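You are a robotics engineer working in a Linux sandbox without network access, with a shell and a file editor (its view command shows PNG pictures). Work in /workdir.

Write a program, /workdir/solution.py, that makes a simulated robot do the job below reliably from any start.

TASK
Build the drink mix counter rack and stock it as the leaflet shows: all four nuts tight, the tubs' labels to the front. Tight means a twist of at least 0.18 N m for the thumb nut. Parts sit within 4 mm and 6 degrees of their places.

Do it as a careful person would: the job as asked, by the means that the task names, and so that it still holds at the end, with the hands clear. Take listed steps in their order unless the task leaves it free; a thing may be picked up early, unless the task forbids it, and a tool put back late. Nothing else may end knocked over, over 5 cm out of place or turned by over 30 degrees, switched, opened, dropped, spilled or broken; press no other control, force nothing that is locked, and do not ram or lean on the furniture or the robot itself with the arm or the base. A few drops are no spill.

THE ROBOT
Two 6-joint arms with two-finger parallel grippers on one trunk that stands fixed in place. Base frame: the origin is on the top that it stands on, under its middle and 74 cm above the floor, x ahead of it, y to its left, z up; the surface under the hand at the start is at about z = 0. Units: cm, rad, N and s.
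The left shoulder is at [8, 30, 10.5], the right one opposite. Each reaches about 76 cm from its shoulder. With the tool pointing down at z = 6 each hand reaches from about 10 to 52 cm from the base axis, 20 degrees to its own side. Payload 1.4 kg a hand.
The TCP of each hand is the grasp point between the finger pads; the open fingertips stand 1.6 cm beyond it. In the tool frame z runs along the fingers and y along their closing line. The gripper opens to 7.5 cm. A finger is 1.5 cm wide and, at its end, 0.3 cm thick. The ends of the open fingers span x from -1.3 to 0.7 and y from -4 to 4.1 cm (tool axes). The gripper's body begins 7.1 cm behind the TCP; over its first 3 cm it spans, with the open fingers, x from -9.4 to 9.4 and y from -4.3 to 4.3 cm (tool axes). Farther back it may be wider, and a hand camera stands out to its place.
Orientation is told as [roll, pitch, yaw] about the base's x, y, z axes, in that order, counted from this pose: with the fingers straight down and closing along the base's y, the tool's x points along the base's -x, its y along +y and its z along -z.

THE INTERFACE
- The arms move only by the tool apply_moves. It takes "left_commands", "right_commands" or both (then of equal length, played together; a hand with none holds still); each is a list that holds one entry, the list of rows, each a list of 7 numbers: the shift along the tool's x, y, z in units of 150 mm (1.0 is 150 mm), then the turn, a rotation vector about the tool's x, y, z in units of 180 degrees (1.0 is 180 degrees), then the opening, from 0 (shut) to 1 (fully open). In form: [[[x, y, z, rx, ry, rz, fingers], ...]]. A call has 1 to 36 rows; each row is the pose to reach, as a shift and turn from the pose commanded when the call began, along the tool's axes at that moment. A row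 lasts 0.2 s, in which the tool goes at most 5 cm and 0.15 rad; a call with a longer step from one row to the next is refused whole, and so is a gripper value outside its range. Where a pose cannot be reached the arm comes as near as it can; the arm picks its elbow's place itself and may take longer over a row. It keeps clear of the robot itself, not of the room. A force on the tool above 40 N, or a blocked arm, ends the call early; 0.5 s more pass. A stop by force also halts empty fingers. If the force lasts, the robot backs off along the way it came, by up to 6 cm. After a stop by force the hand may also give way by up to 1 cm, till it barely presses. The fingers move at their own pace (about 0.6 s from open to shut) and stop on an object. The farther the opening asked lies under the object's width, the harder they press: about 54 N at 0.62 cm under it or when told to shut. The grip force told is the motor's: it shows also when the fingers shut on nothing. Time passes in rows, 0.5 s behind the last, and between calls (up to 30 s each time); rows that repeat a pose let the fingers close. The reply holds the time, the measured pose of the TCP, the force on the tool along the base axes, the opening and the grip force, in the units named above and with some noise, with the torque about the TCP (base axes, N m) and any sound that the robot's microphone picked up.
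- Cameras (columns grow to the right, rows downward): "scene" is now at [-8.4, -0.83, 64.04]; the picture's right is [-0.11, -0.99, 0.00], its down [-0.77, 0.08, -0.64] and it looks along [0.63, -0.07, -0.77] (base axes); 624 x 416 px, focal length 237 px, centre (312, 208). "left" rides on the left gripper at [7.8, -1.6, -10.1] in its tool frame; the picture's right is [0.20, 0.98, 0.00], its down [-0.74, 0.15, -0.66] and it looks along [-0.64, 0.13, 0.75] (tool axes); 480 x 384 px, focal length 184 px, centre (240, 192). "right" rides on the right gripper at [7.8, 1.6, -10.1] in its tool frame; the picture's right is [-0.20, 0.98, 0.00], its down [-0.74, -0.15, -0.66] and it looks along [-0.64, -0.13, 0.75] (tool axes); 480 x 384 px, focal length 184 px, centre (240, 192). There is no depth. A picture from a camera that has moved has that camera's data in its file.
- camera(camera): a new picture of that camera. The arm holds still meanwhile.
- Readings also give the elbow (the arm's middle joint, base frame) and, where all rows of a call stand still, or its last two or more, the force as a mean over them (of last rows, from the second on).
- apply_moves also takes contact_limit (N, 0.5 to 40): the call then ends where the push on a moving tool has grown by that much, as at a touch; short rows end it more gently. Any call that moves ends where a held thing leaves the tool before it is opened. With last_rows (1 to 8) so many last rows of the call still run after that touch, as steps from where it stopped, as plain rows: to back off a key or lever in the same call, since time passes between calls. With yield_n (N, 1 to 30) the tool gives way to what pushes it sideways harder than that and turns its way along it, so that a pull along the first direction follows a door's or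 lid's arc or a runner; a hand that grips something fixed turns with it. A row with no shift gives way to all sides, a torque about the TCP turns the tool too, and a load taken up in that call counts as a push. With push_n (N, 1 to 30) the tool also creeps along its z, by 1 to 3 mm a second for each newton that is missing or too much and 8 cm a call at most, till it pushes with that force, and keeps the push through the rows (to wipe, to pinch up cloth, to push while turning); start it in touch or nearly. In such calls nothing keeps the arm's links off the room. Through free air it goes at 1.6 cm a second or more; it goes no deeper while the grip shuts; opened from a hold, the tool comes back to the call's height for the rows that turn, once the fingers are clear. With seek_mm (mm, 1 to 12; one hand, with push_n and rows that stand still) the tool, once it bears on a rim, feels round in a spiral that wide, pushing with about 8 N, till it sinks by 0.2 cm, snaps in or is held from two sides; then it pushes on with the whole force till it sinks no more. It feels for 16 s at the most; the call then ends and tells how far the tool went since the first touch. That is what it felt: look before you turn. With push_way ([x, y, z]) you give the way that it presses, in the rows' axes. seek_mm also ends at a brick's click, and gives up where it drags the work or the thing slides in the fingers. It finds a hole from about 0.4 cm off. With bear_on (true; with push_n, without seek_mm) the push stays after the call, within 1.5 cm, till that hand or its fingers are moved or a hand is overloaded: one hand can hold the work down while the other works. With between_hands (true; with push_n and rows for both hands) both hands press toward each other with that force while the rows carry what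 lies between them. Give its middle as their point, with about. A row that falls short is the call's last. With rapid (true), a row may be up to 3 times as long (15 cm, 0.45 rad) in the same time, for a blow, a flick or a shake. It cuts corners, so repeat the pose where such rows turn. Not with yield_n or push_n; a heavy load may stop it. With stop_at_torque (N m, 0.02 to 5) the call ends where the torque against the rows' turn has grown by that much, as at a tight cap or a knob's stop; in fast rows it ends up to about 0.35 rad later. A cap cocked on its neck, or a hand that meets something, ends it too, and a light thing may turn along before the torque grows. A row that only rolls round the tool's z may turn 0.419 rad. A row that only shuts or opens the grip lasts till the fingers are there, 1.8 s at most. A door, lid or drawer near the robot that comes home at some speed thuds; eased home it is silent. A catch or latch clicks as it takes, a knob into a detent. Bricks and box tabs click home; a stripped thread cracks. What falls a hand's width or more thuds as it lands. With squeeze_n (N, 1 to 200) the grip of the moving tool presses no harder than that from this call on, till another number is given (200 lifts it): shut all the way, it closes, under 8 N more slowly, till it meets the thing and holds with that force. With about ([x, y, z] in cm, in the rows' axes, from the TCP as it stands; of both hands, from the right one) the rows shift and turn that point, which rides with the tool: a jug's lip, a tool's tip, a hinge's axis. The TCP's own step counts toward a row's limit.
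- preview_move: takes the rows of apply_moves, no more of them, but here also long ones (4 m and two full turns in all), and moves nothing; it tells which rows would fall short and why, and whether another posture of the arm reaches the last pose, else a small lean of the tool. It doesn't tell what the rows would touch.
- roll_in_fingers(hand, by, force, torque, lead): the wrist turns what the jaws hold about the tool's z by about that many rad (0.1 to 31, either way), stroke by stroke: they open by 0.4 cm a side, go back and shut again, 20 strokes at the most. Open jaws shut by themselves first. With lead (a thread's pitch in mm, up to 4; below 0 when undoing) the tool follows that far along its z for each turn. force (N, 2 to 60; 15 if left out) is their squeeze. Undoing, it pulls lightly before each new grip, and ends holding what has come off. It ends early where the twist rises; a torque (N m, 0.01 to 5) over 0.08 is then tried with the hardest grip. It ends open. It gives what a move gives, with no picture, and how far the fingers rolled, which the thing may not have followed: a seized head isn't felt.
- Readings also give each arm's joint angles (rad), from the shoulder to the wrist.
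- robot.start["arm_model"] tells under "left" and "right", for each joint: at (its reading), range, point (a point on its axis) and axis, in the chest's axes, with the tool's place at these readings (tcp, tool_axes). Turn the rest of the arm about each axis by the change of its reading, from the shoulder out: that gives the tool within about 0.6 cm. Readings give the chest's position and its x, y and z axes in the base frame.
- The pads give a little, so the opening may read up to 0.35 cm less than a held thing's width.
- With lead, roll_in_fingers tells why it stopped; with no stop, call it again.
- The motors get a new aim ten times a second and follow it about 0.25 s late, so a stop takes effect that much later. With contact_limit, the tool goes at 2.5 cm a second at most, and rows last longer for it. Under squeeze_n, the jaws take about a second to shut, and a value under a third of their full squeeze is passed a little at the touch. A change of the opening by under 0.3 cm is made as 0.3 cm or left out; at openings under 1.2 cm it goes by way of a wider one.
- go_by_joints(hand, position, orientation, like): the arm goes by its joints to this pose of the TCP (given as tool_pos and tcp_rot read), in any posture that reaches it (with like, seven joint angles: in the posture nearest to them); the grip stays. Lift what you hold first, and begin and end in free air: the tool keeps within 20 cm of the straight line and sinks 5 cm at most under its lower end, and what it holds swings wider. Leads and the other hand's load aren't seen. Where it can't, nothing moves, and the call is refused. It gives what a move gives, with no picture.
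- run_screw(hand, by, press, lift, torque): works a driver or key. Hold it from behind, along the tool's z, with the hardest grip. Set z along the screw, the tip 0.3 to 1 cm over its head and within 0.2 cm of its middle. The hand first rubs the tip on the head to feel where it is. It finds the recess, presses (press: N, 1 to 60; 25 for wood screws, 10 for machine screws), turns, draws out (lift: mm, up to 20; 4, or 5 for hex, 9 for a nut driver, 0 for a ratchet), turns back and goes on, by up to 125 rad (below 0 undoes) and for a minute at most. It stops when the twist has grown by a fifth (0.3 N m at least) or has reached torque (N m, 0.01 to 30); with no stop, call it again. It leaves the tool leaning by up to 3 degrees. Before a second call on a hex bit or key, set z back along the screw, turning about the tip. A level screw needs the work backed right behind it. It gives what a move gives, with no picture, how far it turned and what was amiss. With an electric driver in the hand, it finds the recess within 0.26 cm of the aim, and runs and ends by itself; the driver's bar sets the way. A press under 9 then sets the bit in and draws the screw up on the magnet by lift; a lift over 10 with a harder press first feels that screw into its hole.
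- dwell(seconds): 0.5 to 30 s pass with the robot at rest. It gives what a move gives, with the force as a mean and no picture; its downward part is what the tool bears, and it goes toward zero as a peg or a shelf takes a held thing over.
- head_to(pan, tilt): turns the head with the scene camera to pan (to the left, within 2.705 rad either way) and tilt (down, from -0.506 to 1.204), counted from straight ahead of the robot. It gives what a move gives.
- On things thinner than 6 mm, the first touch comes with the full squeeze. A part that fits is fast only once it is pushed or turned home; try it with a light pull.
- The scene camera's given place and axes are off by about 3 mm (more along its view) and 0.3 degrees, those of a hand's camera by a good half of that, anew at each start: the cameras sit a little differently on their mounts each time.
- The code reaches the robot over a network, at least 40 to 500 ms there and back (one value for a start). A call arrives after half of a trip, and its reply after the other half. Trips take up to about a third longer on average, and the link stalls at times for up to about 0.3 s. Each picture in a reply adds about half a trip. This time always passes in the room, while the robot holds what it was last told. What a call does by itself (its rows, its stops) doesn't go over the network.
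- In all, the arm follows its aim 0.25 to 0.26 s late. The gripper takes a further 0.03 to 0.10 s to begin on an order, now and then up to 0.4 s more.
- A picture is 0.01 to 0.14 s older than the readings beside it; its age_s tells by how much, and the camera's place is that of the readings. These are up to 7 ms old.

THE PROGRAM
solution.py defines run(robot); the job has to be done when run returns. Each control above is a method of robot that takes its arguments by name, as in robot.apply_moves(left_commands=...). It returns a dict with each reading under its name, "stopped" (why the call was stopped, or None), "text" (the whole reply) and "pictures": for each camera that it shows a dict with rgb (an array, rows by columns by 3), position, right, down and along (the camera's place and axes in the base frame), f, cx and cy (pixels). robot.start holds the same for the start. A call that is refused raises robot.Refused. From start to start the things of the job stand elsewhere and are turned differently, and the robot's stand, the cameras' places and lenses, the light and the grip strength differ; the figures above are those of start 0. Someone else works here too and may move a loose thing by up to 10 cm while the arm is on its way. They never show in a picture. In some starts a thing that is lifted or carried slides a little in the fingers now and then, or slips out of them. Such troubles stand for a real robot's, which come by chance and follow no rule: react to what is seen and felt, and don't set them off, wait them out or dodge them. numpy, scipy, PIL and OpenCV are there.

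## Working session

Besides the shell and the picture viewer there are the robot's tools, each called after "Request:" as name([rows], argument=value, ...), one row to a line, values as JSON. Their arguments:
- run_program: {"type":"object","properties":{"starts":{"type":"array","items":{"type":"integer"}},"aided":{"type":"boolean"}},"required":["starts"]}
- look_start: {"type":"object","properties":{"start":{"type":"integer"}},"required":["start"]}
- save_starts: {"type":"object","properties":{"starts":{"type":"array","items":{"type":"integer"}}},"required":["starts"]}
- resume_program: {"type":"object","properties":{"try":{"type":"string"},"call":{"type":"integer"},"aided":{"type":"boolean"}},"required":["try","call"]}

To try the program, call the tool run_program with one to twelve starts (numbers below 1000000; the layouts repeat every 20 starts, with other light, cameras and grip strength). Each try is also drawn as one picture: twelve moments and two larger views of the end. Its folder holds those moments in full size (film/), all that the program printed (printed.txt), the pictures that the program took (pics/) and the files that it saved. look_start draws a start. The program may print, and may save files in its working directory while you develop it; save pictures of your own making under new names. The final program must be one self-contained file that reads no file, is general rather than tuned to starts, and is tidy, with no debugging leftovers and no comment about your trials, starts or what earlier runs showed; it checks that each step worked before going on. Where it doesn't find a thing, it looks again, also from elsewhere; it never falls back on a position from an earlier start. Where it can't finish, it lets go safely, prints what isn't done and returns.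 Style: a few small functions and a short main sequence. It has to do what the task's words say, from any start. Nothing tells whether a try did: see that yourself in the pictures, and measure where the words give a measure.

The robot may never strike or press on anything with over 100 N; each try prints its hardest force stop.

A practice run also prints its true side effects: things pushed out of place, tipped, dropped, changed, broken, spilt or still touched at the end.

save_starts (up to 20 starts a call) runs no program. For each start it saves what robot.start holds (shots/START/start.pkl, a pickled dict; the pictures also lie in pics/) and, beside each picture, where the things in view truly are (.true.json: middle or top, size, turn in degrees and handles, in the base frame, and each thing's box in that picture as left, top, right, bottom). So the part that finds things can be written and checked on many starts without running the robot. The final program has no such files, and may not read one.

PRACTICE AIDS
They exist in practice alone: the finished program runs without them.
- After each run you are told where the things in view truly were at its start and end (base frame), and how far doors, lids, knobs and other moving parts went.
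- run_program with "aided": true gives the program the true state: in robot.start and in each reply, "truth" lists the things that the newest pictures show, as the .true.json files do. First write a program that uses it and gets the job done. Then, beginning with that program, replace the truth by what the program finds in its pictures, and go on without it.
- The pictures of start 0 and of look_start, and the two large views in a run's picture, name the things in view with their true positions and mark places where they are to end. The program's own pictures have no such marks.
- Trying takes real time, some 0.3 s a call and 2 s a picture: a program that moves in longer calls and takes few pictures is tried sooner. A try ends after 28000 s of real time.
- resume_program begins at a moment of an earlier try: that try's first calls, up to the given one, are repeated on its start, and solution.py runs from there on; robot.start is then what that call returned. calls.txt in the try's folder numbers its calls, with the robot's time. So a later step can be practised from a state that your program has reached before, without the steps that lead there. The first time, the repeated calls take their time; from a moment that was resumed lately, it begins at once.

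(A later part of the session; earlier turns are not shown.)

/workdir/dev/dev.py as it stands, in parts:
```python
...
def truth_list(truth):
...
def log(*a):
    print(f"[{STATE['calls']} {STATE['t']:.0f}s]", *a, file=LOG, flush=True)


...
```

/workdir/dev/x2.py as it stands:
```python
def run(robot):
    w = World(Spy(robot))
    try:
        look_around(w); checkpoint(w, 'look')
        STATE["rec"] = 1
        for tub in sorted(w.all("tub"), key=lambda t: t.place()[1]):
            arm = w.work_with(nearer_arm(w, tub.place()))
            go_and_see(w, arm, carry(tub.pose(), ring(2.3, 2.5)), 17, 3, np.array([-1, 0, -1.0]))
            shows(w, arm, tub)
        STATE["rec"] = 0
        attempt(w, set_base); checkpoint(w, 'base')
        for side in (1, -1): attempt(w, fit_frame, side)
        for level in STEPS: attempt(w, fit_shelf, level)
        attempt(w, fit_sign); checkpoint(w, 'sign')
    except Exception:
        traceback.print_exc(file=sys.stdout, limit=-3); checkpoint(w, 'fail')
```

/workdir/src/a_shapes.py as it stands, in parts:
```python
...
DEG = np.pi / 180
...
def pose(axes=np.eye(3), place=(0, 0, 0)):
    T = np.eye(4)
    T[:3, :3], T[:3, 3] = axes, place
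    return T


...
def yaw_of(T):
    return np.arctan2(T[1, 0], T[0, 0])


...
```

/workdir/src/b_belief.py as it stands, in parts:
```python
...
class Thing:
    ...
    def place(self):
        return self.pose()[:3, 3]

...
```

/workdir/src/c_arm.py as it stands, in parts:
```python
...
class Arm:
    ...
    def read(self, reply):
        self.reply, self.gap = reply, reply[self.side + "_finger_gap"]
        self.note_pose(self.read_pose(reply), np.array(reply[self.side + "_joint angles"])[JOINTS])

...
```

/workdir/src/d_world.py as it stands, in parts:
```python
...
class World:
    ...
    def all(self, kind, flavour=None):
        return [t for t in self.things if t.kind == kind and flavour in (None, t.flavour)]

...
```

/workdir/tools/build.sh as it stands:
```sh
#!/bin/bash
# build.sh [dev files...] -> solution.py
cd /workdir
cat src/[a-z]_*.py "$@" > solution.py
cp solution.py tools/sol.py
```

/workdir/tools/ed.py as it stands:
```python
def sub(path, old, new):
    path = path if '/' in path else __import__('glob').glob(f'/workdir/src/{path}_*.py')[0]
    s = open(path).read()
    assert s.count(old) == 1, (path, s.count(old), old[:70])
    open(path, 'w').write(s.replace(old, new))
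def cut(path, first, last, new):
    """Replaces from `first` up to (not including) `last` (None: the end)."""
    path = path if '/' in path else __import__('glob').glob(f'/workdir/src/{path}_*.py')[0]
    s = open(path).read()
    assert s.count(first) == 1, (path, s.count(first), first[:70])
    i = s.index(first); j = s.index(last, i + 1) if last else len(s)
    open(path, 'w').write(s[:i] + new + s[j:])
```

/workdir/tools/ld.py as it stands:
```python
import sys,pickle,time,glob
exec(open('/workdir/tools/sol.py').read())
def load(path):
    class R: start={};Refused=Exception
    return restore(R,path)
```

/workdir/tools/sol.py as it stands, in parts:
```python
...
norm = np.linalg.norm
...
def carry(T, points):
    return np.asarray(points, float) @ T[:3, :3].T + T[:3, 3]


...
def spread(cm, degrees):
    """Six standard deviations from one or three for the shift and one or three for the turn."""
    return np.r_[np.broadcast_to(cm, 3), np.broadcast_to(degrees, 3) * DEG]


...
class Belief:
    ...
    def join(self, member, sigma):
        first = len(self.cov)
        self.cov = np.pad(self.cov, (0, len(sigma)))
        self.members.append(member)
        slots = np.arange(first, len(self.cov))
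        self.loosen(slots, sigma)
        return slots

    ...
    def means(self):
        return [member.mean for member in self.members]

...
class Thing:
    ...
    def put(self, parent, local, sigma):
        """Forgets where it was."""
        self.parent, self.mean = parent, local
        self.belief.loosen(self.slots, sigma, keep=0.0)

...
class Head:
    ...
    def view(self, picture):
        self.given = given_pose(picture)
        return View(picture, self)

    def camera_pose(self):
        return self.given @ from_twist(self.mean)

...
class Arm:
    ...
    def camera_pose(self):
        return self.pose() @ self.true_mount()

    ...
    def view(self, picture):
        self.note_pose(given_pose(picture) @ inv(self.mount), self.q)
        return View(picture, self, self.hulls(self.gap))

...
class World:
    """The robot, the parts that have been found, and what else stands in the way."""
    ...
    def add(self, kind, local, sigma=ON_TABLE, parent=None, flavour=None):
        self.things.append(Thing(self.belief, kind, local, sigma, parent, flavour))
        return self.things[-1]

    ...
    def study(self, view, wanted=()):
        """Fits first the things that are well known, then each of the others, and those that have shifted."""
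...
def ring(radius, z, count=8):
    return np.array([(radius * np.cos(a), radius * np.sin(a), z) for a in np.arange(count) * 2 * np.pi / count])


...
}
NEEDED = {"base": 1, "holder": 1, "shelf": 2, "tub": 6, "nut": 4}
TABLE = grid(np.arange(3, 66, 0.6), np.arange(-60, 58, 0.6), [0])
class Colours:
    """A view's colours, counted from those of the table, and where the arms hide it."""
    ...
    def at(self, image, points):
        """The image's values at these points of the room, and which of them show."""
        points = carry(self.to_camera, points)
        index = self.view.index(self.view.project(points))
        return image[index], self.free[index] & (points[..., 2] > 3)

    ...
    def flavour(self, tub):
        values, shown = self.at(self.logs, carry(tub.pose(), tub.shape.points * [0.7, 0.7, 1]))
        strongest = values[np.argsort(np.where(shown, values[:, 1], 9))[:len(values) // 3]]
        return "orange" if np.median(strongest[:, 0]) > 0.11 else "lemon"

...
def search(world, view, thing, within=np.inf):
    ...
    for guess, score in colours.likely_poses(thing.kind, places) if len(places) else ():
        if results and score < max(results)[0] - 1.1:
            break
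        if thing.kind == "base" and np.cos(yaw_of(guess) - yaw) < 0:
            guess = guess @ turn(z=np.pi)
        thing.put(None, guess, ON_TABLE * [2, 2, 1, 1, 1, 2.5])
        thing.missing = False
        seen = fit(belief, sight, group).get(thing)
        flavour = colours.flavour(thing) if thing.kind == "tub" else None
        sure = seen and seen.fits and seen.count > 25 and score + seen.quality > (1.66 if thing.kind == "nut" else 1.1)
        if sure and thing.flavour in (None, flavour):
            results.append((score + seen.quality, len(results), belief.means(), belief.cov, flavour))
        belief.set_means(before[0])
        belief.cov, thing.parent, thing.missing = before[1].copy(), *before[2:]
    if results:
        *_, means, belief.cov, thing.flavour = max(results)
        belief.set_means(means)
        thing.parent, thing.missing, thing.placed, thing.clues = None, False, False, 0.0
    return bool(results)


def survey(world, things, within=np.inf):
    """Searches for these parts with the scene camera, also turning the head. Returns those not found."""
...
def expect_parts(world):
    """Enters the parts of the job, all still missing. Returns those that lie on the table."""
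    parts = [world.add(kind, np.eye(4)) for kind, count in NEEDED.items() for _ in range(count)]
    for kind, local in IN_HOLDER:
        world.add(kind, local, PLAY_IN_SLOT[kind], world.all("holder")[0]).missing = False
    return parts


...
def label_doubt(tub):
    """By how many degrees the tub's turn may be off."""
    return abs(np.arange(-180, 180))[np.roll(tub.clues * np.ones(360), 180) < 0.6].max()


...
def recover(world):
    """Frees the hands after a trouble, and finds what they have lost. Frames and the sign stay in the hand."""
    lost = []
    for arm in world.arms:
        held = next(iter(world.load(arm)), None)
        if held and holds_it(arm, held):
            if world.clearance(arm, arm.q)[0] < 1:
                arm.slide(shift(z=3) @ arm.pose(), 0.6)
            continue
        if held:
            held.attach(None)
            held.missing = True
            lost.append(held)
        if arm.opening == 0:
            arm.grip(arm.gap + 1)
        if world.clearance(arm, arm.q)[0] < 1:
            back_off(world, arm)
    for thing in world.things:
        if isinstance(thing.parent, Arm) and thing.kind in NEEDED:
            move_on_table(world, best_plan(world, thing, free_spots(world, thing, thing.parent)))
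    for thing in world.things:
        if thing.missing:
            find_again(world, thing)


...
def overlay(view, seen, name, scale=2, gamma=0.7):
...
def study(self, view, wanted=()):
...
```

```bash
cd /workdir && tools/build.sh dev/dev.py dev/x2.py && cat > /tmp/a.py <<'E'
exec(open('/workdir/tools/ld.py').read())
for s in (106,112):
  for st in ('look','base','sign'):
    w=load(f'/workdir/runs/037_start{s}/state_{st}.pkl')
    print(s,st,[(t.flavour[0],np.round(t.place()[:2],1).tolist(),round(yaw_of(t.pose())/DEG),label_doubt(t)) for t in w.all('tub')])
    print('   nuts',[np.round(t.place()[:2],1).tolist() for t in w.all('nut')], w.all('base')[0].place())
E
python3 /tmp/a.py; grep -n "search" runs/037_start112/dev.txt | cut -c1-150 | head -40; ls runs/037_start112 | head -20; cat runs/037_start112/printed.txt
```

```text
106 look [('l', [50.5, 6.8], 0, np.int64(180)), ('o', [49.9, 15.2], 0, np.int64(180)), ('l', [48.5, -0.5], 0, np.int64(180)), ('o', [49.8, -9.5], 0, np.int64(180)), ('l', [56.8, -24.1], 0, np.int64(180)), ('l', [48.5, -0.5], 0, np.int64(180))]
   nuts [[20.7, 12.7], [13.5, 21.8], [14.1, 6.2], [24.9, 39.4]] [34.39  3.24 -0.06]
106 base [('l', [50.5, 6.9], 0, np.int64(180)), ('o', [49.8, 15.2], 0, np.int64(180)), ('l', [48.4, -0.5], 0, np.int64(180)), ('o', [49.7, -9.4], -1, np.int64(180)), ('l', [56.7, -24.1], 0, np.int64(180)), ('l', [48.4, -0.5], 0, np.int64(180))]
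   nuts [[42.0, -18.8], [13.5, 21.8], [22.0, -22.8], [24.9, 39.3]] [19.49  2.82  0.04]
106 sign [('l', [50.4, 6.9], 1, np.int64(180)), ('o', [49.8, 15.2], 0, np.int64(180)), ('l', [48.3, -0.5], 0, np.int64(180)), ('o', [49.6, -9.4], 0, np.int64(180)), ('l', [56.7, -24.0], 0, np.int64(180)), ('l', [48.3, -0.5], 0, np.int64(180))]
   nuts [[41.9, -18.7], [13.4, 21.8], [22.0, -22.7], [24.8, 39.3]] [19.45  2.84  0.09]
112 look [('l', [49.5, -2.3], 0, np.int64(180)), ('o', [48.0, 5.7], 0, np.int64(180)), ('o', [47.3, -18.9], 0, np.int64(180)), ('l', [47.2, -11.2], 0, np.int64(180)), ('l', [49.4, -2.3], 0, np.int64(180)), ('l', [49.4, -2.3], 0, np.int64(180))]
   nuts [[17.2, 20.1], [17.9, 9.2], [23.7, 20.2], [34.8, 9.3]] [25.23 -8.53 -0.02]
112 base [('l', [49.5, -2.3], 0, np.int64(180)), ('o', [48.0, 5.7], 0, np.int64(180)), ('o', [47.3, -18.8], 0, np.int64(180)), ('l', [47.2, -11.1], 0, np.int64(180)), ('l', [49.4, -2.3], 0, np.int64(180)), ('l', [49.5, -2.4], 0, np.int64(180))]
   nuts [[17.2, 20.1], [38.0, -19.8], [23.6, 20.2], [41.9, -15.8]] [20.82 -1.43  0.  ]
112 sign [('l', [49.4, -2.3], 0, np.int64(180)), ('o', [48.0, 5.7], 0, np.int64(180)), ('o', [47.2, -18.8], 0, np.int64(180)), ('l', [47.2, -11.1], 0, np.int64(180)), ('l', [49.4, -2.3], -1, np.int64(180)), ('l', [49.5, -2.3], 0, np.int64(180))]
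   nuts [[17.2, 20.0], [38.0, -19.8], [23.6, 20.2], [41.9, -15.8]] [20.76 -1.42  0.04]
2:[6 18s] search base@[0. 0. 0.]
4:[6 18s] search holder@[0. 0. 0.]
6:[6 18s] search shelf@[0. 0. 0.]
8:[6 18s] search shelf@[0. 0. 0.]
10:[6 18s] search tub@[0. 0. 0.]
12:[6 18s] search tub@[0. 0. 0.]
14:[6 18s] search tub@[0. 0. 0.]
16:[6 18s] search tub@[0. 0. 0.]
18:[6 18s] search tub@[0. 0. 0.]
20:[6 18s] search tub@[0. 0. 0.]
22:[6 18s] search nut@[0. 0. 0.]
24:[6 18s] search nut@[0. 0. 0.]
26:[6 18s] search nut@[0. 0. 0.]
28:[6 18s] search nut@[0. 0. 0.]
calls.txt
dev.txt
film
film.png
moves.txt
o001.jpg
o002.jpg
o003.jpg
o004.jpg
o005.jpg
o006.jpg
o007.jpg
o008.jpg
o009.jpg
o010.jpg
o011.jpg
o012.jpg
o013.jpg
o014.jpg
o015.jpg
checkpoint look 38 121.7
checkpoint base 143 322.3
checkpoint sign 378 662.2
```

```bash
cd /workdir && ls tools runs | head -120; grep -l "survey" tools/*.py | grep -v sol.py
```

```text
runs:
002_start1
003_start0
004_start0
005_start0
005_start20
005_start40
005_start60
006_start0
007_start0
008_start100
008_start101
008_start102
008_start103
008_start104
008_start105
008_start106
008_start108
008_start110
008_start113
008_start115
008_start119
009_start100
010_start100
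011_start100
012_start100
013_start100
014_start100
015_start100
016_start100
016_start105
017_start105
018_start105
018_start112
018_start117
019_start105
020_start100
021_start100
022_start100
023_start100
024_start100
025_start100
026_start100
027_start101
027_start103
028_start100
029_start100
030_start100
031_start100
032_start100
033_start100
034_start100
035_start100
036_start100
037_start105
037_start106
037_start110
037_start112

tools:
b1.py
b2.py
b3.py
b4.py
b5.py
b6.py
b7.py
build.sh
e1.py
e2.py
e3.py
e4.py
ed.py
explib.py
kin.py
layouts.py
ld.py
lg.sh
models0.py
mont.py
ortho.py
refit.py
showlog.py
sol.py
t1.py
t10.py
t11.py
t12.py
t13.py
t14.py
t15.py
t16.py
t17.py
t18.py
t19.py
t2.py
t20.py
t21.py
t22.py
t23.py
t3.py
t4.py
t5.py
t6.py
t7.py
t8.py
t9.py
vis0.py
vis1.py
zoom.py
tools/t5.py
tools/t6.py
```

```bash
cd /workdir && cat tools/t6.py; ls runs/008_start100 runs/037_start112/pics | head -30; ls shots | head -30; cat tools/layouts.py | head -20; python3 tools/layouts.py | cut -c1-260 | head -24
```

```text
import sys,pickle,time,glob
src=open('/workdir/tools/sol.py').read().replace("        if seen and seen.fits and seen.count > 25","        if seen: LOGS.append((thing.kind,thing.place()[:2].copy(),score,seen.quality,seen.count))\n        if seen and seen.fits and seen.count > 25")
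exec(src)
S={}
for d in sorted(glob.glob(sys.argv[1])):
    L=pickle.load(open(d+'/log.pkl','rb'));LOGS=[]
    class R:
        start=L[0];k=1
        def head_to(**k): pass
        def camera(camera): R.k+=1;return L[R.k]
    w=World(R);t0=time.time()
    for a in w.arms: a.read(L[1])
    miss=survey(w,expect_parts(w))
    TL=truth_list(L[2]['truth']+L[3]['truth'])
    for kind,p,sc,q,n in LOGS:
        e=min(norm(T[:2,3]-p) for k,fl,T,e in TL if k==kind or kind=='holder' and k=='frame')
        S.setdefault((kind,e<2),[]).append((sc,q,n,sc+q,int(d[-3:]),*p))
for k,v in sorted(S.items()):
    v=np.array(v);v=v[np.argsort(v[:,3])];print(k,len(v));print(v[:3] if k[1] else v[-3:])
runs/008_start100:
calls.txt
film
film.png
log.pkl
pics
printed.txt
solution.py

runs/037_start112/pics:
000_left.json
000_left.png
000_right.json
000_right.png
000_scene.json
000_scene.png
008_scene.json
008_scene.png
009_scene.json
009_scene.png
014_left.json
014_left.png
016_left.json
016_left.png
019_left.json
019_left.png
022_left.json
022_left.png
024_left.json
024_left.png
0
1
10
11
12
13
14
15
16
17
18
19
2
3
4
5
6
7
8
9
import json,glob,pickle
for s in range(20):
    th={}
    for c in ['scene','left','right']:
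        d=json.load(open(f'shots/{s}/pics/000_{c}.true.json'))
        for t in d['things']:
            th[(t['name'],tuple(t['centre']))]=t
    st=pickle.load(open(f'shots/{s}/start.pkl','rb'))
    print('==',s,st['head pan, tilt'],st['pictures']['scene']['position'],st['pictures']['scene']['f'],st['pictures']['left']['f'],st['pictures']['right']['f'],st['left_tool_pos'],st['right_tool_pos'])
    names=sorted(set(k[0] for k in th))
    for n in names:
        print('  ',n[:12],' '.join(f"({t['centre'][0]},{t['centre'][1]},{t['centre'][2]}|{t['yaw']:.0f})" for k,t in th.items() if k[0]==n), [t['size'] for k,t in th.items() if k[0]==n][0])
== 0 [-0.108, 0.881] [-8.4  -0.83 64.04] 237.3 184.2 184.2 [39.84, 29.6, 11.4] [39.82, -29.63, 12.02]
   counter rack (30.5,-19.2,1.3|-87) [25.0, 19.5, 2.6]
   header sign (43.4,16.5,4.6|-8) [25.0, 0.4, 7.2]
   lemon drink  (48.9,-13.2,3.1|-133) (49.7,-20.4,3.1|-77) (49.5,-49.1,3.1|76) [4.3, 4.3, 6.2]
   orange drink (45.5,-4.6,3.1|-54) (49.0,-29.0,3.1|-50) (50.5,-36.5,3.1|-105) [4.3, 4.3, 6.2]
   side frame (42.7,11.4,10.7|-98) (42.0,6.2,10.7|-98) [1.2, 17.0, 19.4]
   small shelf (33.6,-38.0,0.9|0) (31.1,-46.7,0.9|4) [25.0, 5.6, 1.8]
   thumb nut (17.5,16.0,0.8|-64) (26.5,8.9,0.8|-77) (18.0,2.3,0.8|-60) (28.7,-2.2,0.8|-77) [2.6, 2.6, 1.5]
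== 1 [-0.23, 1.002] [-9.23 -1.59 63.16] 253.6 184.2 184.2 [39.81, 29.53, 11.5] [39.82, -29.57, 12.08]
   counter rack (32.7,-8.0,1.3|-90) [25.0, 19.5, 2.6]
   header sign (41.0,21.5,4.6|-3) [25.0, 0.4, 7.2]
   lemon drink  (48.8,-4.5,3.1|-130) (48.6,-12.4,3.1|-82) (58.1,-32.2,3.1|16) [4.3, 4.3, 6.2]
   orange drink (47.9,3.6,3.1|-64) (49.4,-20.2,3.1|-22) (50.4,-27.5,3.1|-32) [4.3, 4.3, 6.2]
   side frame (40.7,16.3,10.7|-93) (40.4,11.1,10.7|-93) [1.2, 17.0, 19.4]
   small shelf (30.5,-31.2,0.9|180) (31.8,-40.3,0.9|1) [25.0, 5.6, 1.8]
   thumb nut (11.8,22.2,0.8|-57) (19.5,21.7,0.8|104) (26.6,13.5,0.8|-74) (11.2,-0.6,0.8|-172) [2.6, 2.6, 1.5]
== 2 [-0.504, 1.068] [-10.28  -3.15  62.72] 237.4 184.2 184.2 [39.52, 29.57, 11.51] [39.71, -29.57, 12.08]
   counter rack (27.9,-20.9,1.3|8) [25.0, 19.5, 2.6]
   header sign (42.5,14.5,4.6|-7) [25.0, 0.4, 7.2]
   lemon drink  (49.1,-8.7,3.1|-124) (49.8,-18.7,3.1|-60) (55.0,-48.1,3.1|-29) [4.3, 4.3, 6.2]
   orange drink (40.5,-5.0,3.1|-83) (47.9,-29.0,3.1|-35) (53.7,-38.4,3.1|-97) [4.3, 4.3, 6.2]
   side frame (41.8,9.4,10.7|-97) (41.2,4.2,10.7|-97) [1.2, 17.0, 19.4]
   small shelf (33.7,-38.4,0.9|-5) (24.1,-49.2,0.9|-4) [25.0, 5.6, 1.8]
   thumb nut (22.1,19.1,0.8|-100) (18.2,4.6,0.8|-83) (18.7,-2.0,0.8|-67) (25.3,1.2,0.8|-165) [2.6, 2.6, 1.5]
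```

```bash
cd /workdir && python3 tools/layouts.py | grep -A8 -E "^== (6|12) " | cut -c1-200; cat runs/037_start112/calls.txt | head -12 | cut -c1-200; cat > /tmp/a.py <<'E'
import cv2,numpy as np
a=[cv2.imread(f'/workdir/runs/037_start{s}/pics/008_scene.png') for s in (106,112)]
a=[cv2.resize(x[40:260,130:560],None,fx=2,fy=2,interpolation=cv2.INTER_CUBIC) for x in a]
cv2.imwrite('/tmp/v.png',np.vstack(a))
E
python3 /tmp/a.py
```

```text
== 6 [0.192, 0.984] [-9.07  1.34 63.28] 249.1 184.2 184.2 [30.52, 29.59, 11.95] [39.73, -29.61, 12.04]
   counter rack (33.3,3.3,1.3|-91) [25.0, 19.5, 2.6]
   header sign (40.8,35.8,4.6|-9) [25.0, 0.4, 7.2]
   lemon drink  (49.5,7.0,3.1|-137) (47.4,-0.2,3.1|-81) (55.7,-23.6,3.1|-84) [4.3, 4.3, 6.2]
   orange drink (48.8,15.3,3.1|-55) (48.7,-9.1,3.1|-21) (42.6,-20.1,3.1|-88) [4.3, 4.3, 6.2]
   side frame (40.0,30.6,10.7|-99) (39.2,25.5,10.7|-99) [1.2, 17.0, 19.4]
   small shelf (23.7,-14.7,0.9|-4) (34.2,-29.1,0.9|6) [25.0, 5.6, 1.8]
   thumb nut (24.0,39.2,0.8|31) (12.8,21.9,0.8|-78) (19.9,12.9,0.8|-62) (13.3,6.5,0.8|49) [2.6, 2.6, 1.5]
== 7 [-0.258, 0.995] [-9.24 -1.78 63.21] 321.8 184.2 184.2 [39.64, 29.54, 11.54] [39.68, -29.58, 12.12]
--
== 12 [-0.363, 1.025] [-9.63 -2.41 63.01] 253.2 184.2 184.2 [39.75, 29.62, 11.86] [39.73, -29.62, 12.04]
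   counter rack (25.2,-8.6,1.3|-156) [25.0, 19.5, 2.6]
   header sign (42.9,26.2,4.6|1) [25.0, 0.4, 7.2]
   lemon drink  (49.2,-2.4,3.1|81) (47.0,-11.1,3.1|-100) (53.0,-34.0,3.1|-54) [4.3, 4.3, 6.2]
   orange drink (47.8,5.6,3.1|-67) (47.1,-18.8,3.1|-51) (50.0,-26.4,3.1|-106) [4.3, 4.3, 6.2]
   side frame (43.0,21.0,10.7|-89) (43.2,15.8,10.7|-89) [1.2, 17.0, 19.4]
   small shelf (32.2,-28.1,0.9|-3) (26.7,-38.9,0.9|8) [25.0, 5.6, 1.8]
   thumb nut (17.2,19.9,0.8|-120) (23.6,20.0,0.8|-75) (34.7,9.1,0.8|-92) (17.9,9.1,0.8|-64) [2.6, 2.6, 1.5]
== 13 [0.202, 0.916] [-8.69  1.5  63.78] 255.3 184.2 184.2 [30.51, 29.61, 12.83] [39.92, -29.6, 12.72]
1 2.8 s apply_moves
2 8.6 s apply_moves
3 11.4 s apply_moves
4 17.0 s apply_moves
5 18.2 s head_to
6 18.3 s camera
7 26.2 s camera
8 32.0 s apply_moves
9 37.5 s apply_moves
10 37.6 s camera
11 42.2 s apply_moves
12 42.3 s camera
```

View /tmp/v.png

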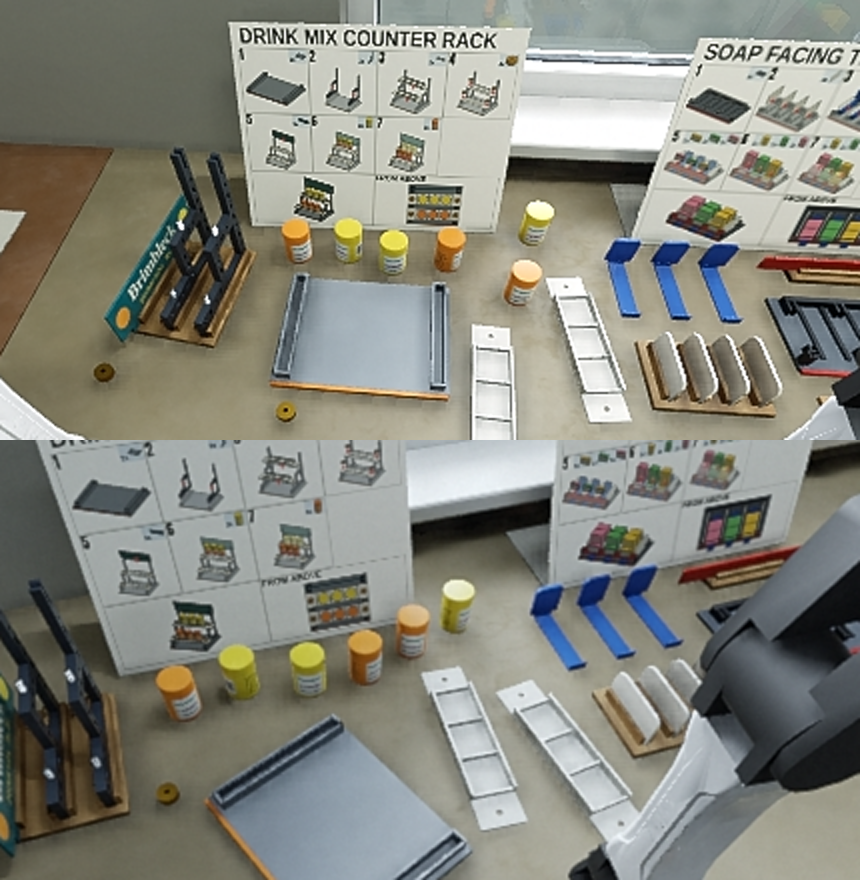

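```bash
cd /workdir && cat > /tmp/e.py <<'E'
exec(open('tools/ed.py').read())
sub('e','''        flavour = colours.flavour(thing) if thing.kind == "tub" else None
        sure = seen and seen.fits and seen.count > 25 and score + seen.quality > (1.66 if thing.kind == "nut" else 1.1)
        if sure and thing.flavour in (None, flavour):
            results.append((score + seen.quality, len(results), belief.means(), belief.cov, flavour))
''','''        sure = seen and seen.fits and seen.count > 25 and score + seen.quality > (1.66 if thing.kind == "nut" else 1.1)
        alone = all(t is thing or t.lost or norm(t.place() - thing.place()) > 2 for t in world.all(thing.kind))
        if sure and alone and (thing.kind != "tub" or thing.flavour == colours.flavour(thing)):
            results.append((score + seen.quality, len(results), belief.means(), belief.cov))
''')
sub('e','''        *_, means, belief.cov, thing.flavour = max(results)''','''        *_, means, belief.cov = max(results)''')
sub('e','''NEEDED = {"base": 1, "holder": 1, "shelf": 2, "tub": 6, "nut": 4}''','''LOOSE = {"base": [None], "holder": [None], "shelf": [None] * 2, "tub": ["lemon", "orange"] * 3, "nut": [None] * 4}''')
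sub('e','''    parts = [world.add(kind, np.eye(4)) for kind, count in NEEDED.items() for _ in range(count)]''',
'''    parts = [world.add(kind, np.eye(4), flavour=flavour) for kind, flavours in LOOSE.items() for flavour in flavours]''')
sub('k','thing.kind in NEEDED','thing.kind in LOOSE')
E
python3 /tmp/e.py && tools/build.sh dev/dev.py dev/x2.py && cat > tools/t24.py <<'E'
import sys,pickle,time,glob
exec(open('/workdir/tools/sol.py').read())
for d in sorted(glob.glob(sys.argv[1])):
    L=pickle.load(open(d+'/log.pkl','rb'))
    class R:
        start=L[0];k=1
        def head_to(**k): pass
        def camera(camera): R.k+=1;return L[R.k]
    w=World(R);t0=time.time()
    for a in w.arms: a.read(L[1])
    miss=survey(w,expect_parts(w))
    TL=truth_list(L[2]['truth']+L[3]['truth']+L[4]['truth'])
    es=[]
    for t in w.things:
        if not t.lost and t.kind in('tub','nut','shelf','base'):
            es.append(min([norm(T[:2,3]-t.place()[:2]) for k,fl,T,e in TL if k==t.kind and fl==t.flavour]+[99]))
    print(d[-3:],R.k-1,[str(m) for m in miss],np.round(es,1),round(time.time()-t0,1))
E
python3 tools/t24.py 'runs/008_start1*'
```

```text
100 3 [] [0.1 4.9 0.3 0.1 0.2 0.1 0.3 0.3 7.6 0.1 0.1 0.1 0.2] 10.6
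101 1 [] [1.1 1.1 1.1 1.3 1.3 1.3 1.2 1.4 1.4 1.2 1.3 1.2 1.1] 6.7
102 3 [] [0.3 0.4 0.4 0.5 0.3 0.5 0.5 0.6 0.6 0.2 0.1 0.1 0.2] 10.2
103 1 [] [0.6 0.5 0.5 0.3 0.4 0.3 0.3 0.3 0.3 0.5 0.6 0.5 0.4] 8.6
104 1 [] [0.4 0.3 0.2 0.2 0.4 0.4 0.3 0.3 0.2 0.2 0.4 0.3 0.2] 10.3
105 3 [] [0.5 0.7 0.7 0.7 0.7 0.9 0.7 0.8 0.8 0.4 0.3 0.3 0.4] 11.6
106 1 [] [0.5 0.4 0.6 0.6 0.7 0.4 0.3 0.1 0.4 0.9 1.2 1.  0.8] 7.5
108 2 [] [ 0.2  0.3  0.3  0.4  0.4  0.4  0.4  0.4 63.5  0.2  0.2  0.2  0.2] 8.2
110 3 ['nut'] [0.2 0.1 0.3 0.2 0.3 0.4 0.4 0.4 0.3 0.3 0.3 0.3] 9.6
113 1 [] [1.3 1.  1.  1.4 1.3 1.2 1.3 1.3 1.2 1.5 1.5 1.5 1.6] 7.3
115 1 [] [0.7 0.9 1.1 1.  0.9 0.7 0.8 0.8 0.9 0.6 0.7 0.6 0.6] 6.2
119 1 [] [0.1 0.3 0.2 0.4 0.3 0.3 0.5 0.4 0.3 0.3 0.2 0.2 0.2] 6.9
```

```bash
cd /workdir && cat > tools/t25.py <<'E'
import sys,pickle,time,glob
exec(open('/workdir/tools/sol.py').read())
ims=[]
for d in ('runs/008_start100','runs/008_start108'):
    L=pickle.load(open(d+'/log.pkl','rb'))
    class R:
        start=L[0];k=1
        def head_to(**k): pass
        def camera(camera): R.k+=1;return L[R.k]
    w=World(R);t0=time.time()
    for a in w.arms: a.read(L[1])
    miss=survey(w,expect_parts(w))
    print([(str(t),t.place()[:2].round(1).tolist()) for t in w.things if t.kind in('tub','shelf')])
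    for k in (2,3,4): print('  T',[(fl or kk,T[:2,3].round(1).tolist()) for kk,fl,T,e in truth_list(L[k]['truth']) if kk in('tub','shelf')])
    R.k=2
    v=w.view(w.head); ims.append(overlay(v,w.study(v),'/tmp/o.jpg')[100:560])
cv2.imwrite('/tmp/v.png',np.vstack(ims))
E
python3 tools/t25.py
```

```text
[('shelf', [38.5, -37.9]), ('shelf', [31.4, -46.7]), ('lemon tub', [49.8, -20.5]), ('orange tub', [45.7, -4.6]), ('lemon tub', [49.0, -13.2]), ('orange tub', [49.3, -29.0]), ('lemon tub', [49.8, -49.1]), ('orange tub', [56.5, -27.7])]
  T [('shelf', [33.6, -38.0]), ('orange', [45.5, -4.6]), ('orange', [49.0, -29.0]), ('orange', [50.5, -36.5]), ('shelf', [31.1, -46.7]), ('lemon', [48.9, -13.2]), ('lemon', [49.7, -20.4]), ('lemon', [49.5, -49.1])]
  T [('shelf', [33.6, -38.0]), ('orange', [45.5, -4.6]), ('orange', [49.0, -29.0]), ('orange', [50.5, -36.5]), ('shelf', [31.1, -46.7]), ('lemon', [48.9, -13.2]), ('lemon', [49.7, -20.4]), ('lemon', [49.5, -49.1])]
  T [('shelf', [33.6, -38.0]), ('orange', [45.5, -4.6]), ('orange', [49.0, -29.0]), ('orange', [50.5, -36.5]), ('shelf', [31.1, -46.7]), ('lemon', [48.9, -13.2]), ('lemon', [49.7, -20.4]), ('lemon', [49.5, -49.1])]
[('shelf', [26.9, -33.3]), ('shelf', [23.7, -43.2]), ('lemon tub', [42.3, -15.6]), ('orange tub', [45.6, -24.1]), ('lemon tub', [44.9, -8.4]), ('orange tub', [45.4, 1.2]), ('lemon tub', [41.9, -43.0]), ('orange tub', [9.7, 51.2])]
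  T [('shelf', [26.8, -32.9]), ('orange', [45.4, 1.3]), ('orange', [45.5, -23.8]), ('orange', [45.5, -31.5]), ('shelf', [23.6, -42.9]), ('lemon', [44.9, -8.2]), ('lemon', [42.2, -15.4]), ('lemon', [41.7, -42.7])]
  T [('shelf', [26.8, -32.9]), ('orange', [45.4, 1.3]), ('orange', [45.5, -23.8]), ('orange', [45.5, -31.5]), ('shelf', [23.6, -42.9]), ('lemon', [44.9, -8.2]), ('lemon', [42.2, -15.4]), ('lemon', [41.7, -42.7])]
  T [('shelf', [26.8, -32.9]), ('orange', [45.4, 1.3]), ('orange', [45.5, -23.8]), ('orange', [45.5, -31.5]), ('shelf', [23.6, -42.9]), ('lemon', [44.9, -8.2]), ('lemon', [42.2, -15.4]), ('lemon', [41.7, -42.7])]
```

View /tmp/v.png

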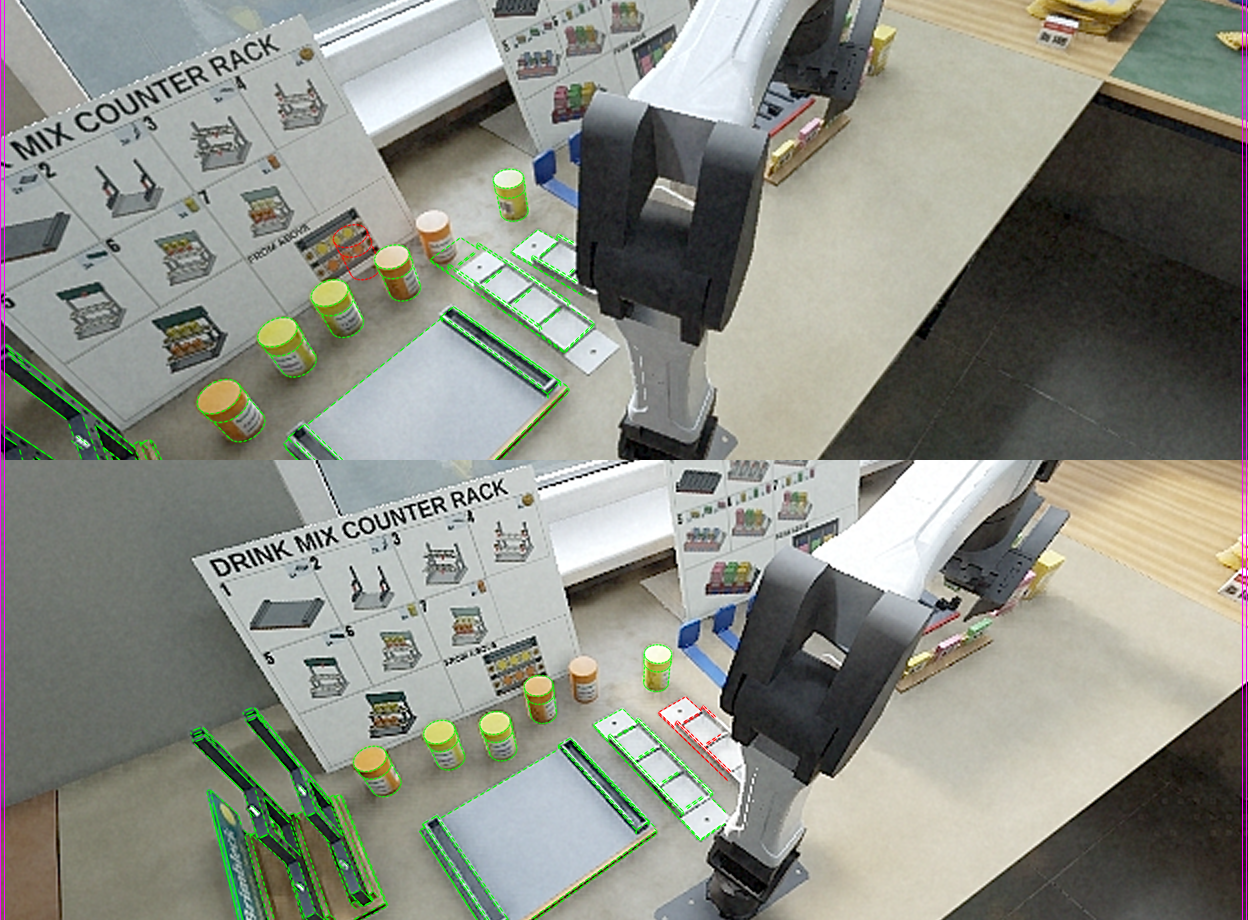

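```bash
cd /workdir && cat > tools/t26.py <<'E'
import sys,pickle,time,glob
src=open('/workdir/tools/sol.py').read().replace("        alone = all(","        if seen: LOGS.append((thing.kind,thing.place()[:2].copy(),score,seen.quality,seen.count,guess[:2,3],R.k))\n        alone = all(")
exec(src)
S={}
for d in sorted(glob.glob(sys.argv[1])):
    L=pickle.load(open(d+'/log.pkl','rb'));LOGS=[]
    class R:
        start=L[0];k=1
        def head_to(**k): pass
        def camera(camera): R.k+=1;return L[R.k]
    w=World(R);t0=time.time()
    for a in w.arms: a.read(L[1])
    miss=survey(w,expect_parts(w))
    TL=truth_list(L[2]['truth']+L[3]['truth']+L[4]['truth'])
    for kind,p,sc,q,n,g,k in LOGS:
        e=min(norm(T[:2,3]-p) for k_,fl,T,e in TL if k_==kind or kind=='holder' and k_=='frame')
        S.setdefault((kind,e<2),{})[int(d[-3:]),round(p[0]),round(p[1]),k]=((sc,q,n,sc+q,int(d[-3:]),*p,k))
        if d[-3:]=='100' and kind=='shelf' and len(sys.argv)>2: print(p,g,round(sc,2),round(q,2),n)
    R.k=1; v=w.view(w.head); c=Colours(w,v)
    print(d[-3:],[str(m) for m in miss],' '.join(f"{fl[0]}{np.median(c.at(c.logs,carry(T,ring(1.3,6.2)))[0],0)}" for k,fl,T,e in truth_list(L[2]['truth']) if k=='tub'))
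for k,v in sorted(S.items()):
    v=np.array(list(v.values()));v=v[np.argsort(v[:,3])];print(k,len(v));print(v[:4] if k[1] else v[-4:])
E
python3 tools/t26.py 'runs/008_start1*' 1
```

```text
[ 16.8 -33. ] [ 16.8 -33. ] 0.81 0.09 108
[ 42.6 -45.6] [ 42.6 -45.6] 0.71 0.39 166
[ 58.2 -40.8] [ 58.2 -40.8] 0.7 0.25 170
[ 58.2 -44.4] [ 58.2 -44.4] 0.68 0.19 181
[ 51.6 -44.4] [ 51.6 -44.4] 0.67 0.19 145
[ 50.4 -42. ] [ 50.4 -42. ] 0.64 0.34 180
[ 15. -21.] [ 15. -21.] 0.63 0.05 196
[ 57. -51.] [ 57. -51.] 0.62 0.23 181
[ 12.6 -22.2] [ 12.6 -22.2] 0.61 0.04 188
[ 40.2 -44.4] [ 40.2 -44.4] 0.61 0.32 164
[ 19.2 -34.2] [ 19.2 -34.2] 0.6 0.17 138
[ 41.4 -42. ] [ 41.4 -42. ] 0.6 0.24 181
[ 38.15 -38.24] [ 38.4 -39.6] 0.6 0.56 181
[ 54.  -45.6] [ 54.  -45.6] 0.6 0.22 180
[ 38.4 -49.8] [ 38.4 -49.8] 0.6 0.41 180
[ 48.  -43.2] [ 48.  -43.2] 0.59 0.22 142
[ 16.8 -33. ] [ 16.8 -33. ] 0.74 0.12 121
[ 51.6 -44.4] [ 51.6 -44.4] 0.72 0.21 160
[ 42.6 -45.6] [ 42.6 -45.6] 0.71 0.36 162
[ 58.2 -42. ] [ 58.2 -42. ] 0.68 0.27 179
[ 59.4 -45.6] [ 59.4 -45.6] 0.65 0.33 179
[ 49.2 -42. ] [ 49.2 -42. ] 0.64 0.25 162
[ 58.2 -51. ] [ 58.2 -51. ] 0.64 0.33 181
[ 12.6 -22.2] [ 12.6 -22.2] 0.63 0.04 189
[ 15. -21.] [ 15. -21.] 0.62 0.07 191
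[ 40.2 -44.4] [ 40.2 -44.4] 0.59 0.32 152
[ 48.  -44.4] [ 48.  -44.4] 0.58 0.3 181
[ 16.8 -25.2] [ 16.8 -25.2] 0.58 0.11 162
[ 54.  -45.6] [ 54.  -45.6] 0.57 0.22 165
[ 64.8 -36.6] [ 64.8 -36.6] 0.57 0.37 179
[ 24.6 -35.4] [ 24.6 -35.4] 0.57 0.29 133
[ 19.2 -35.4] [ 19.2 -35.4] 0.57 0.12 110
[ 50.4 -43.2] [ 50.4 -43.2] 0.67 0.25 119
[ 48.  -44.4] [ 48.  -44.4] 0.65 0.28 156
[ 52.8 -44.4] [ 52.8 -44.4] 0.58 0.17 110
[ 41.4 -44.4] [ 41.4 -44.4] 0.56 0.28 132
[ 46.2 -42. ] [ 46.2 -42. ] 0.53 0.21 156
[ 60.6 -42. ] [ 60.6 -42. ] 0.48 0.22 166
[ 50.4 -46.2] [ 50.4 -46.2] 0.48 0.27 160
[ 57. -42.] [ 57. -42.] 0.48 0.23 164
[ 38.4 -45.6] [ 38.4 -45.6] 0.48 0.29 89
[ 43.8 -43.2] [ 43.8 -43.2] 0.47 0.39 126
[ 55.8 -51. ] [ 55.8 -51. ] 0.47 0.2 160
[ 40.2 -47.4] [ 40.2 -47.4] 0.46 0.27 123
[ 59.4 -39.6] [ 59.4 -39.6] 0.46 0.2 162
[ 57.  -48.6] [ 57.  -48.6] 0.45 0.2 162
[ 52.2 -40.8] [ 52.2 -40.8] 0.45 0.23 173
[ 21.6 -37.8] [ 21.6 -37.8] 0.43 0.29 116
[ 18. -33.] [ 18. -33.] 0.74 0.17 153
[ 59.4 -42. ] [ 59.4 -42. ] 0.74 0.16 163
[ 52.8 -44.4] [ 52.8 -44.4] 0.72 0.09 129
[ 40.2 -45.6] [ 40.2 -45.6] 0.68 0.21 152
[ 50.4 -43.2] [ 50.4 -43.2] 0.66 0.2 169
[ 31.35 -46.81] [ 32.4 -48.6] 0.65 0.76 152
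[ 12.6 -22.2] [ 12.6 -22.2] 0.63 0.03 192
[ 59.4 -45.6] [ 59.4 -45.6] 0.61 0.19 160
[ 58.2 -51. ] [ 58.2 -51. ] 0.59 0.36 164
[ 42.6 -47.4] [ 42.6 -47.4] 0.59 0.2 167
[ 48.  -44.4] [ 48.  -44.4] 0.59 0.25 169
[ 37.2 -43.2] [ 37.2 -43.2] 0.59 0.27 156
[ 42.6 -43.2] [ 42.6 -43.2] 0.58 0.29 163
[ 15. -21.] [ 15. -21.] 0.58 0.04 204
[ 57.  -40.8] [ 57.  -40.8] 0.57 0.16 152
[ 20.4 -34.2] [ 20.4 -34.2] 0.57 0.16 185
100 [] o[ 0.26 -0.51  0.22] o[ 0.09 -0.05  0.56] o[0.02 0.1  0.65] l[-0.02 -0.59  0.49] l[-0.03 -0.52  0.54] l[-0.05  0.02  0.73]
101 [] o[ 0.28 -0.8   0.12] o[ 0.24 -0.67  0.21] o[ 0.25 -0.69  0.16] l[ 0.01 -0.79  0.4 ] l[ 0.   -0.77  0.41] l[ 0.01 -0.77  0.4 ]
102 [] o[ 0.25 -0.58  0.14] o[ 0.13 -0.22  0.38] o[ 0.1  -0.1   0.43] l[-0.02 -0.75  0.39] l[-0.02 -0.73  0.41] l[-0.03 -0.11  0.57]
103 [] o[ 0.28 -0.66  0.27] o[ 0.2  -0.43  0.4 ] o[ 0.14 -0.18  0.51] l[ 0.01 -0.7   0.55] l[ 0.01 -0.68  0.58] l[ 0.01 -0.15  0.67]
104 [] o[ 0.25 -0.55  0.25] o[ 0.16 -0.28  0.39] o[ 0.11 -0.1   0.45] l[-0.01 -0.49  0.52] l[-0.01 -0.6   0.53] l[-0.02  0.03  0.66]
105 [] o[ 0.25 -0.63  0.27] o[ 0.2  -0.45  0.35] o[ 0.2  -0.44  0.35] l[-0.   -0.63  0.52] l[-0.   -0.6   0.53] l[-0.   -0.45  0.56]
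106 [] o[ 0.27 -0.75  0.14] o[ 0.27 -0.67  0.13] o[ 0.1  -0.1   0.37] l[ 0.02 -0.78  0.37] l[ 0.02 -0.77  0.37] l[-0.02 -0.07  0.5 ]
108 [] o[ 0.29 -0.7   0.24] o[ 0.21 -0.39  0.38] o[ 0.12 -0.07  0.5 ] l[ 0.01 -0.67  0.53] l[ 0.   -0.49  0.56] l[-0.01 -0.02  0.74]
110 ['nut'] o[ 0.27 -0.78 -0.  ] o[ 0.12 -0.17  0.27] o[ 0.14 -0.25  0.21] l[-0.01 -0.83  0.26] l[-0.01 -0.73  0.32] l[-0.04  0.05  0.51]
113 [] o[ 0.13 -0.31  0.15] o[ 0.1  -0.17  0.22] o[ 0.11 -0.18  0.23] l[-0.01 -0.29  0.33] l[-0.   -0.26  0.28] l[-0.   -0.16  0.37]
115 [] o[ 0.27 -0.65  0.19] o[ 0.22 -0.52  0.32] o[ 0.21 -0.43  0.33] l[ 0.01 -0.7   0.49] l[ 0.01 -0.62  0.5 ] l[ 0.01 -0.5   0.54]
119 [] o[ 0.22 -0.67  0.17] o[ 0.14 -0.25  0.3 ] o[ 0.09 -0.07  0.38] l[-0.02 -0.67  0.41] l[-0.02 -0.47  0.44] l[-0.04  0.05  0.57]
('base', np.False_) 4
[[  0.55   0.35 272.     0.9  104.    59.4   -0.6    2.  ]
 [  0.53   0.38 276.     0.91 104.    55.8   -0.6    2.  ]
 [  0.59   0.46 287.     1.05 100.    64.8   -4.2    2.  ]
 [  0.58   0.58 205.     1.17 100.    31.26 -41.94   2.  ]]
('base', np.True_) 32
[[  0.53   0.7  309.     1.23 104.    23.78 -14.03   2.  ]
 [  0.55   0.74 307.     1.29 104.    23.05 -13.09   2.  ]
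 [  0.54   0.77 309.     1.31 104.    24.64 -13.41   2.  ]
 [  0.56   0.79 280.     1.34 106.    34.27   2.51   2.  ]]
('holder', np.False_) 45
[[  0.5    0.59 279.     1.08 110.    53.88  44.96   2.  ]
 [  0.67   0.5  254.     1.17 103.    47.62   6.28   2.  ]
 [  0.66   0.57 275.     1.23 104.    45.    15.     2.  ]
 [  0.69   0.54 232.     1.23 102.    47.18   9.22   2.  ]]
('holder', np.True_) 29
[[  0.54   0.84 206.     1.38 110.    42.06  42.08   2.  ]
 [  0.54   0.85 209.     1.39 110.    40.57  42.46   2.  ]
 [  0.61   0.79 233.     1.4  103.    42.56   6.87   2.  ]
 [  0.52   0.89 206.     1.41 106.    40.42  31.13   2.  ]]
('nut', np.False_) 24
[[  0.81   0.77  26.     1.58 110.    62.29 -46.96   2.  ]
 [  0.77   0.84  32.     1.61 113.    59.64 -54.75   2.  ]
 [  0.7    0.93  29.     1.63 110.    60.13 -44.95   2.  ]
 [  0.9    1.    10.     1.9  110.    62.67 -46.49   3.  ]]
('nut', np.True_) 50
[[  0.8    0.84  38.     1.64 108.     8.18  -8.12   2.  ]
 [  0.95   0.82  38.     1.77 108.     7.5    1.5    2.  ]
 [  0.96   0.82  38.     1.77 108.     7.48   1.49   2.  ]
 [  1.     0.81  37.     1.81 105.    10.16  -0.74   2.  ]]
('shelf', np.False_) 273
[[  0.61   0.67 171.     1.27 105.    65.02 -17.38   4.  ]
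 [  0.62   0.66 170.     1.29 115.    31.39 -41.92   2.  ]
 [  0.62   0.67 179.     1.29 104.    63.9  -17.25   2.  ]
 [  0.65   0.65 181.     1.3  108.    31.65 -33.09   2.  ]]
('shelf', np.True_) 40
[[  0.53   0.65 144.     1.18 103.    33.28 -47.23   2.  ]
 [  0.54   0.64 183.     1.19 101.    31.43 -31.22   2.  ]
 [  0.61   0.61 107.     1.22 108.    23.77 -43.6    2.  ]
 [  0.56   0.69 163.     1.25 119.    29.   -40.3    2.  ]]
('tub', np.False_) 83
[[  0.47   0.73  30.     1.2  104.     9.33  54.79   2.  ]
 [  0.62   0.62  40.     1.25 108.     8.66  52.97   2.  ]
 [  0.53   0.74  31.     1.27 104.     9.06  54.5    2.  ]
 [  0.49   0.79  48.     1.28 110.    56.79   6.03   2.  ]]
('tub', np.True_) 132
[[  0.35   0.81  57.     1.15 103.    49.77 -28.46   2.  ]
 [  0.41   0.79  66.     1.19 100.    49.65 -49.09   4.  ]
 [  0.36   0.84  55.     1.2  104.    40.03  -9.28   2.  ]
 [  0.39   0.82  44.     1.21 103.    50.61 -28.82   2.  ]]
```

```bash
cd /workdir && cat > /tmp/a.py <<'E'
import sys,pickle,time,glob
exec(open('/workdir/tools/sol.py').read())
for d in sorted(glob.glob('runs/008_start1*')):
    L=pickle.load(open(d+'/log.pkl','rb'))
    class R:
        start=L[0];k=1
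        def head_to(**k): pass
        def camera(camera): R.k+=1;return L[R.k]
    w=World(R)
    for a in w.arms: a.read(L[1])
    ps=expect_parts(w)
    v=w.view(w.head)
    TL=truth_list(L[2]['truth'])
    for k,fl,T,e in TL:
        if k in('tub','nut','base','shelf'):
            t=next(p for p in ps if p.kind==k and p.missing and p.flavour==fl); t.missing=False; t.put(None,T,spread(0.02,0.1))
    w.study(v)
    c=Colours(w,v); out=[]
    for k,fl,T,e in TL:
        if k=='tub':
            b=np.arctan2(*(v.owner.camera_pose()[:2,3]-T[:2,3])[::-1])
            pts=np.array([(2.1*np.cos(b+a),2.1*np.sin(b+a),z) for a in (-0.7,0,0.7) for z in (4.9,5.4)])+T[:3,3]
            out.append(f"{fl[0]}{np.median(c.at(c.logs,pts)[0],0)}")
    print(d[-3:],' '.join(out))
E
python3 /tmp/a.py
```

```text
100 o[ 0.52 -0.82 -0.82] o[ 0.53 -0.96 -0.58] o[ 0.55 -0.86 -0.45] l[ 0.05 -1.39 -0.19] l[ 0.06 -1.23 -0.15] l[ 0.09 -1.12  0.14]
101 o[ 0.44 -0.88 -0.52] o[ 0.44 -0.88 -0.4 ] o[ 0.51 -1.05 -0.44] l[ 0.02 -0.92  0.03] l[ 0.02 -0.95  0.04] l[ 0.05 -1.01  0.01]
102 o[ 0.48 -1.08 -0.6 ] o[ 0.49 -1.02 -0.46] o[ 0.51 -0.9  -0.41] l[ 0.03 -1.09 -0.21] l[ 0.03 -1.1  -0.1 ] l[ 0.1  -1.16 -0.05]
103 o[ 0.44 -0.8  -0.32] o[ 0.45 -0.99 -0.2 ] o[ 0.42 -0.7  -0.21] l[ 0.04 -1.    0.09] l[ 0.04 -0.98  0.15] l[ 0.05 -0.84  0.24]
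104 o[ 0.52 -1.17 -0.69] o[ 0.48 -1.   -0.43] o[ 0.44 -0.84 -0.27] l[ 0.04 -1.02 -0.09] l[ 0.05 -1.25  0.  ] l[ 0.06 -1.05  0.17]
105 o[ 0.49 -0.9  -0.51] o[ 0.52 -1.03 -0.43] o[ 0.45 -0.84 -0.33] l[ 0.07 -0.91 -0.08] l[ 0.06 -1.12 -0.03] l[ 0.06 -1.03  0.04]
106 o[ 0.46 -0.95 -0.49] o[ 0.51 -1.11 -0.57] o[ 0.41 -0.79 -0.41] l[ 0.05 -1.3  -0.1 ] l[ 0.03 -0.9  -0.13] l[ 0.06 -1.05 -0.05]
108 o[ 0.47 -0.91 -0.59] o[ 0.55 -1.09 -0.52] o[ 0.53 -0.96 -0.41] l[ 0.05 -1.26 -0.09] l[ 0.04 -1.11 -0.1 ] l[ 0.07 -1.07  0.17]
110 o[ 0.4  -0.82 -0.49] o[ 0.5  -1.   -0.58] o[ 0.39 -0.78 -0.46] l[ 0.02 -1.03 -0.14] l[ 0.04 -1.09 -0.17] l[ 0.04 -0.94 -0.08]
113 o[ 0.35 -0.72 -0.47] o[ 0.42 -0.75 -0.4 ] o[ 0.38 -0.73 -0.39] l[ 0.05 -0.88 -0.08] l[ 0.05 -0.87 -0.13] l[ 0.07 -1.13 -0.04]
115 o[ 0.44 -0.96 -0.43] o[ 0.42 -1.03 -0.16] o[ 0.37 -0.83 -0.08] l[ 0.04 -1.15  0.12] l[ 0.04 -1.15  0.17] l[ 0.03 -1.04  0.28]
119 o[ 0.42 -0.76 -0.5 ] o[ 0.46 -1.02 -0.44] o[ 0.41 -0.75 -0.29] l[ 0.05 -1.21 -0.14] l[ 0.03 -0.9  -0.16] l[ 0.07 -0.95  0.12]
```

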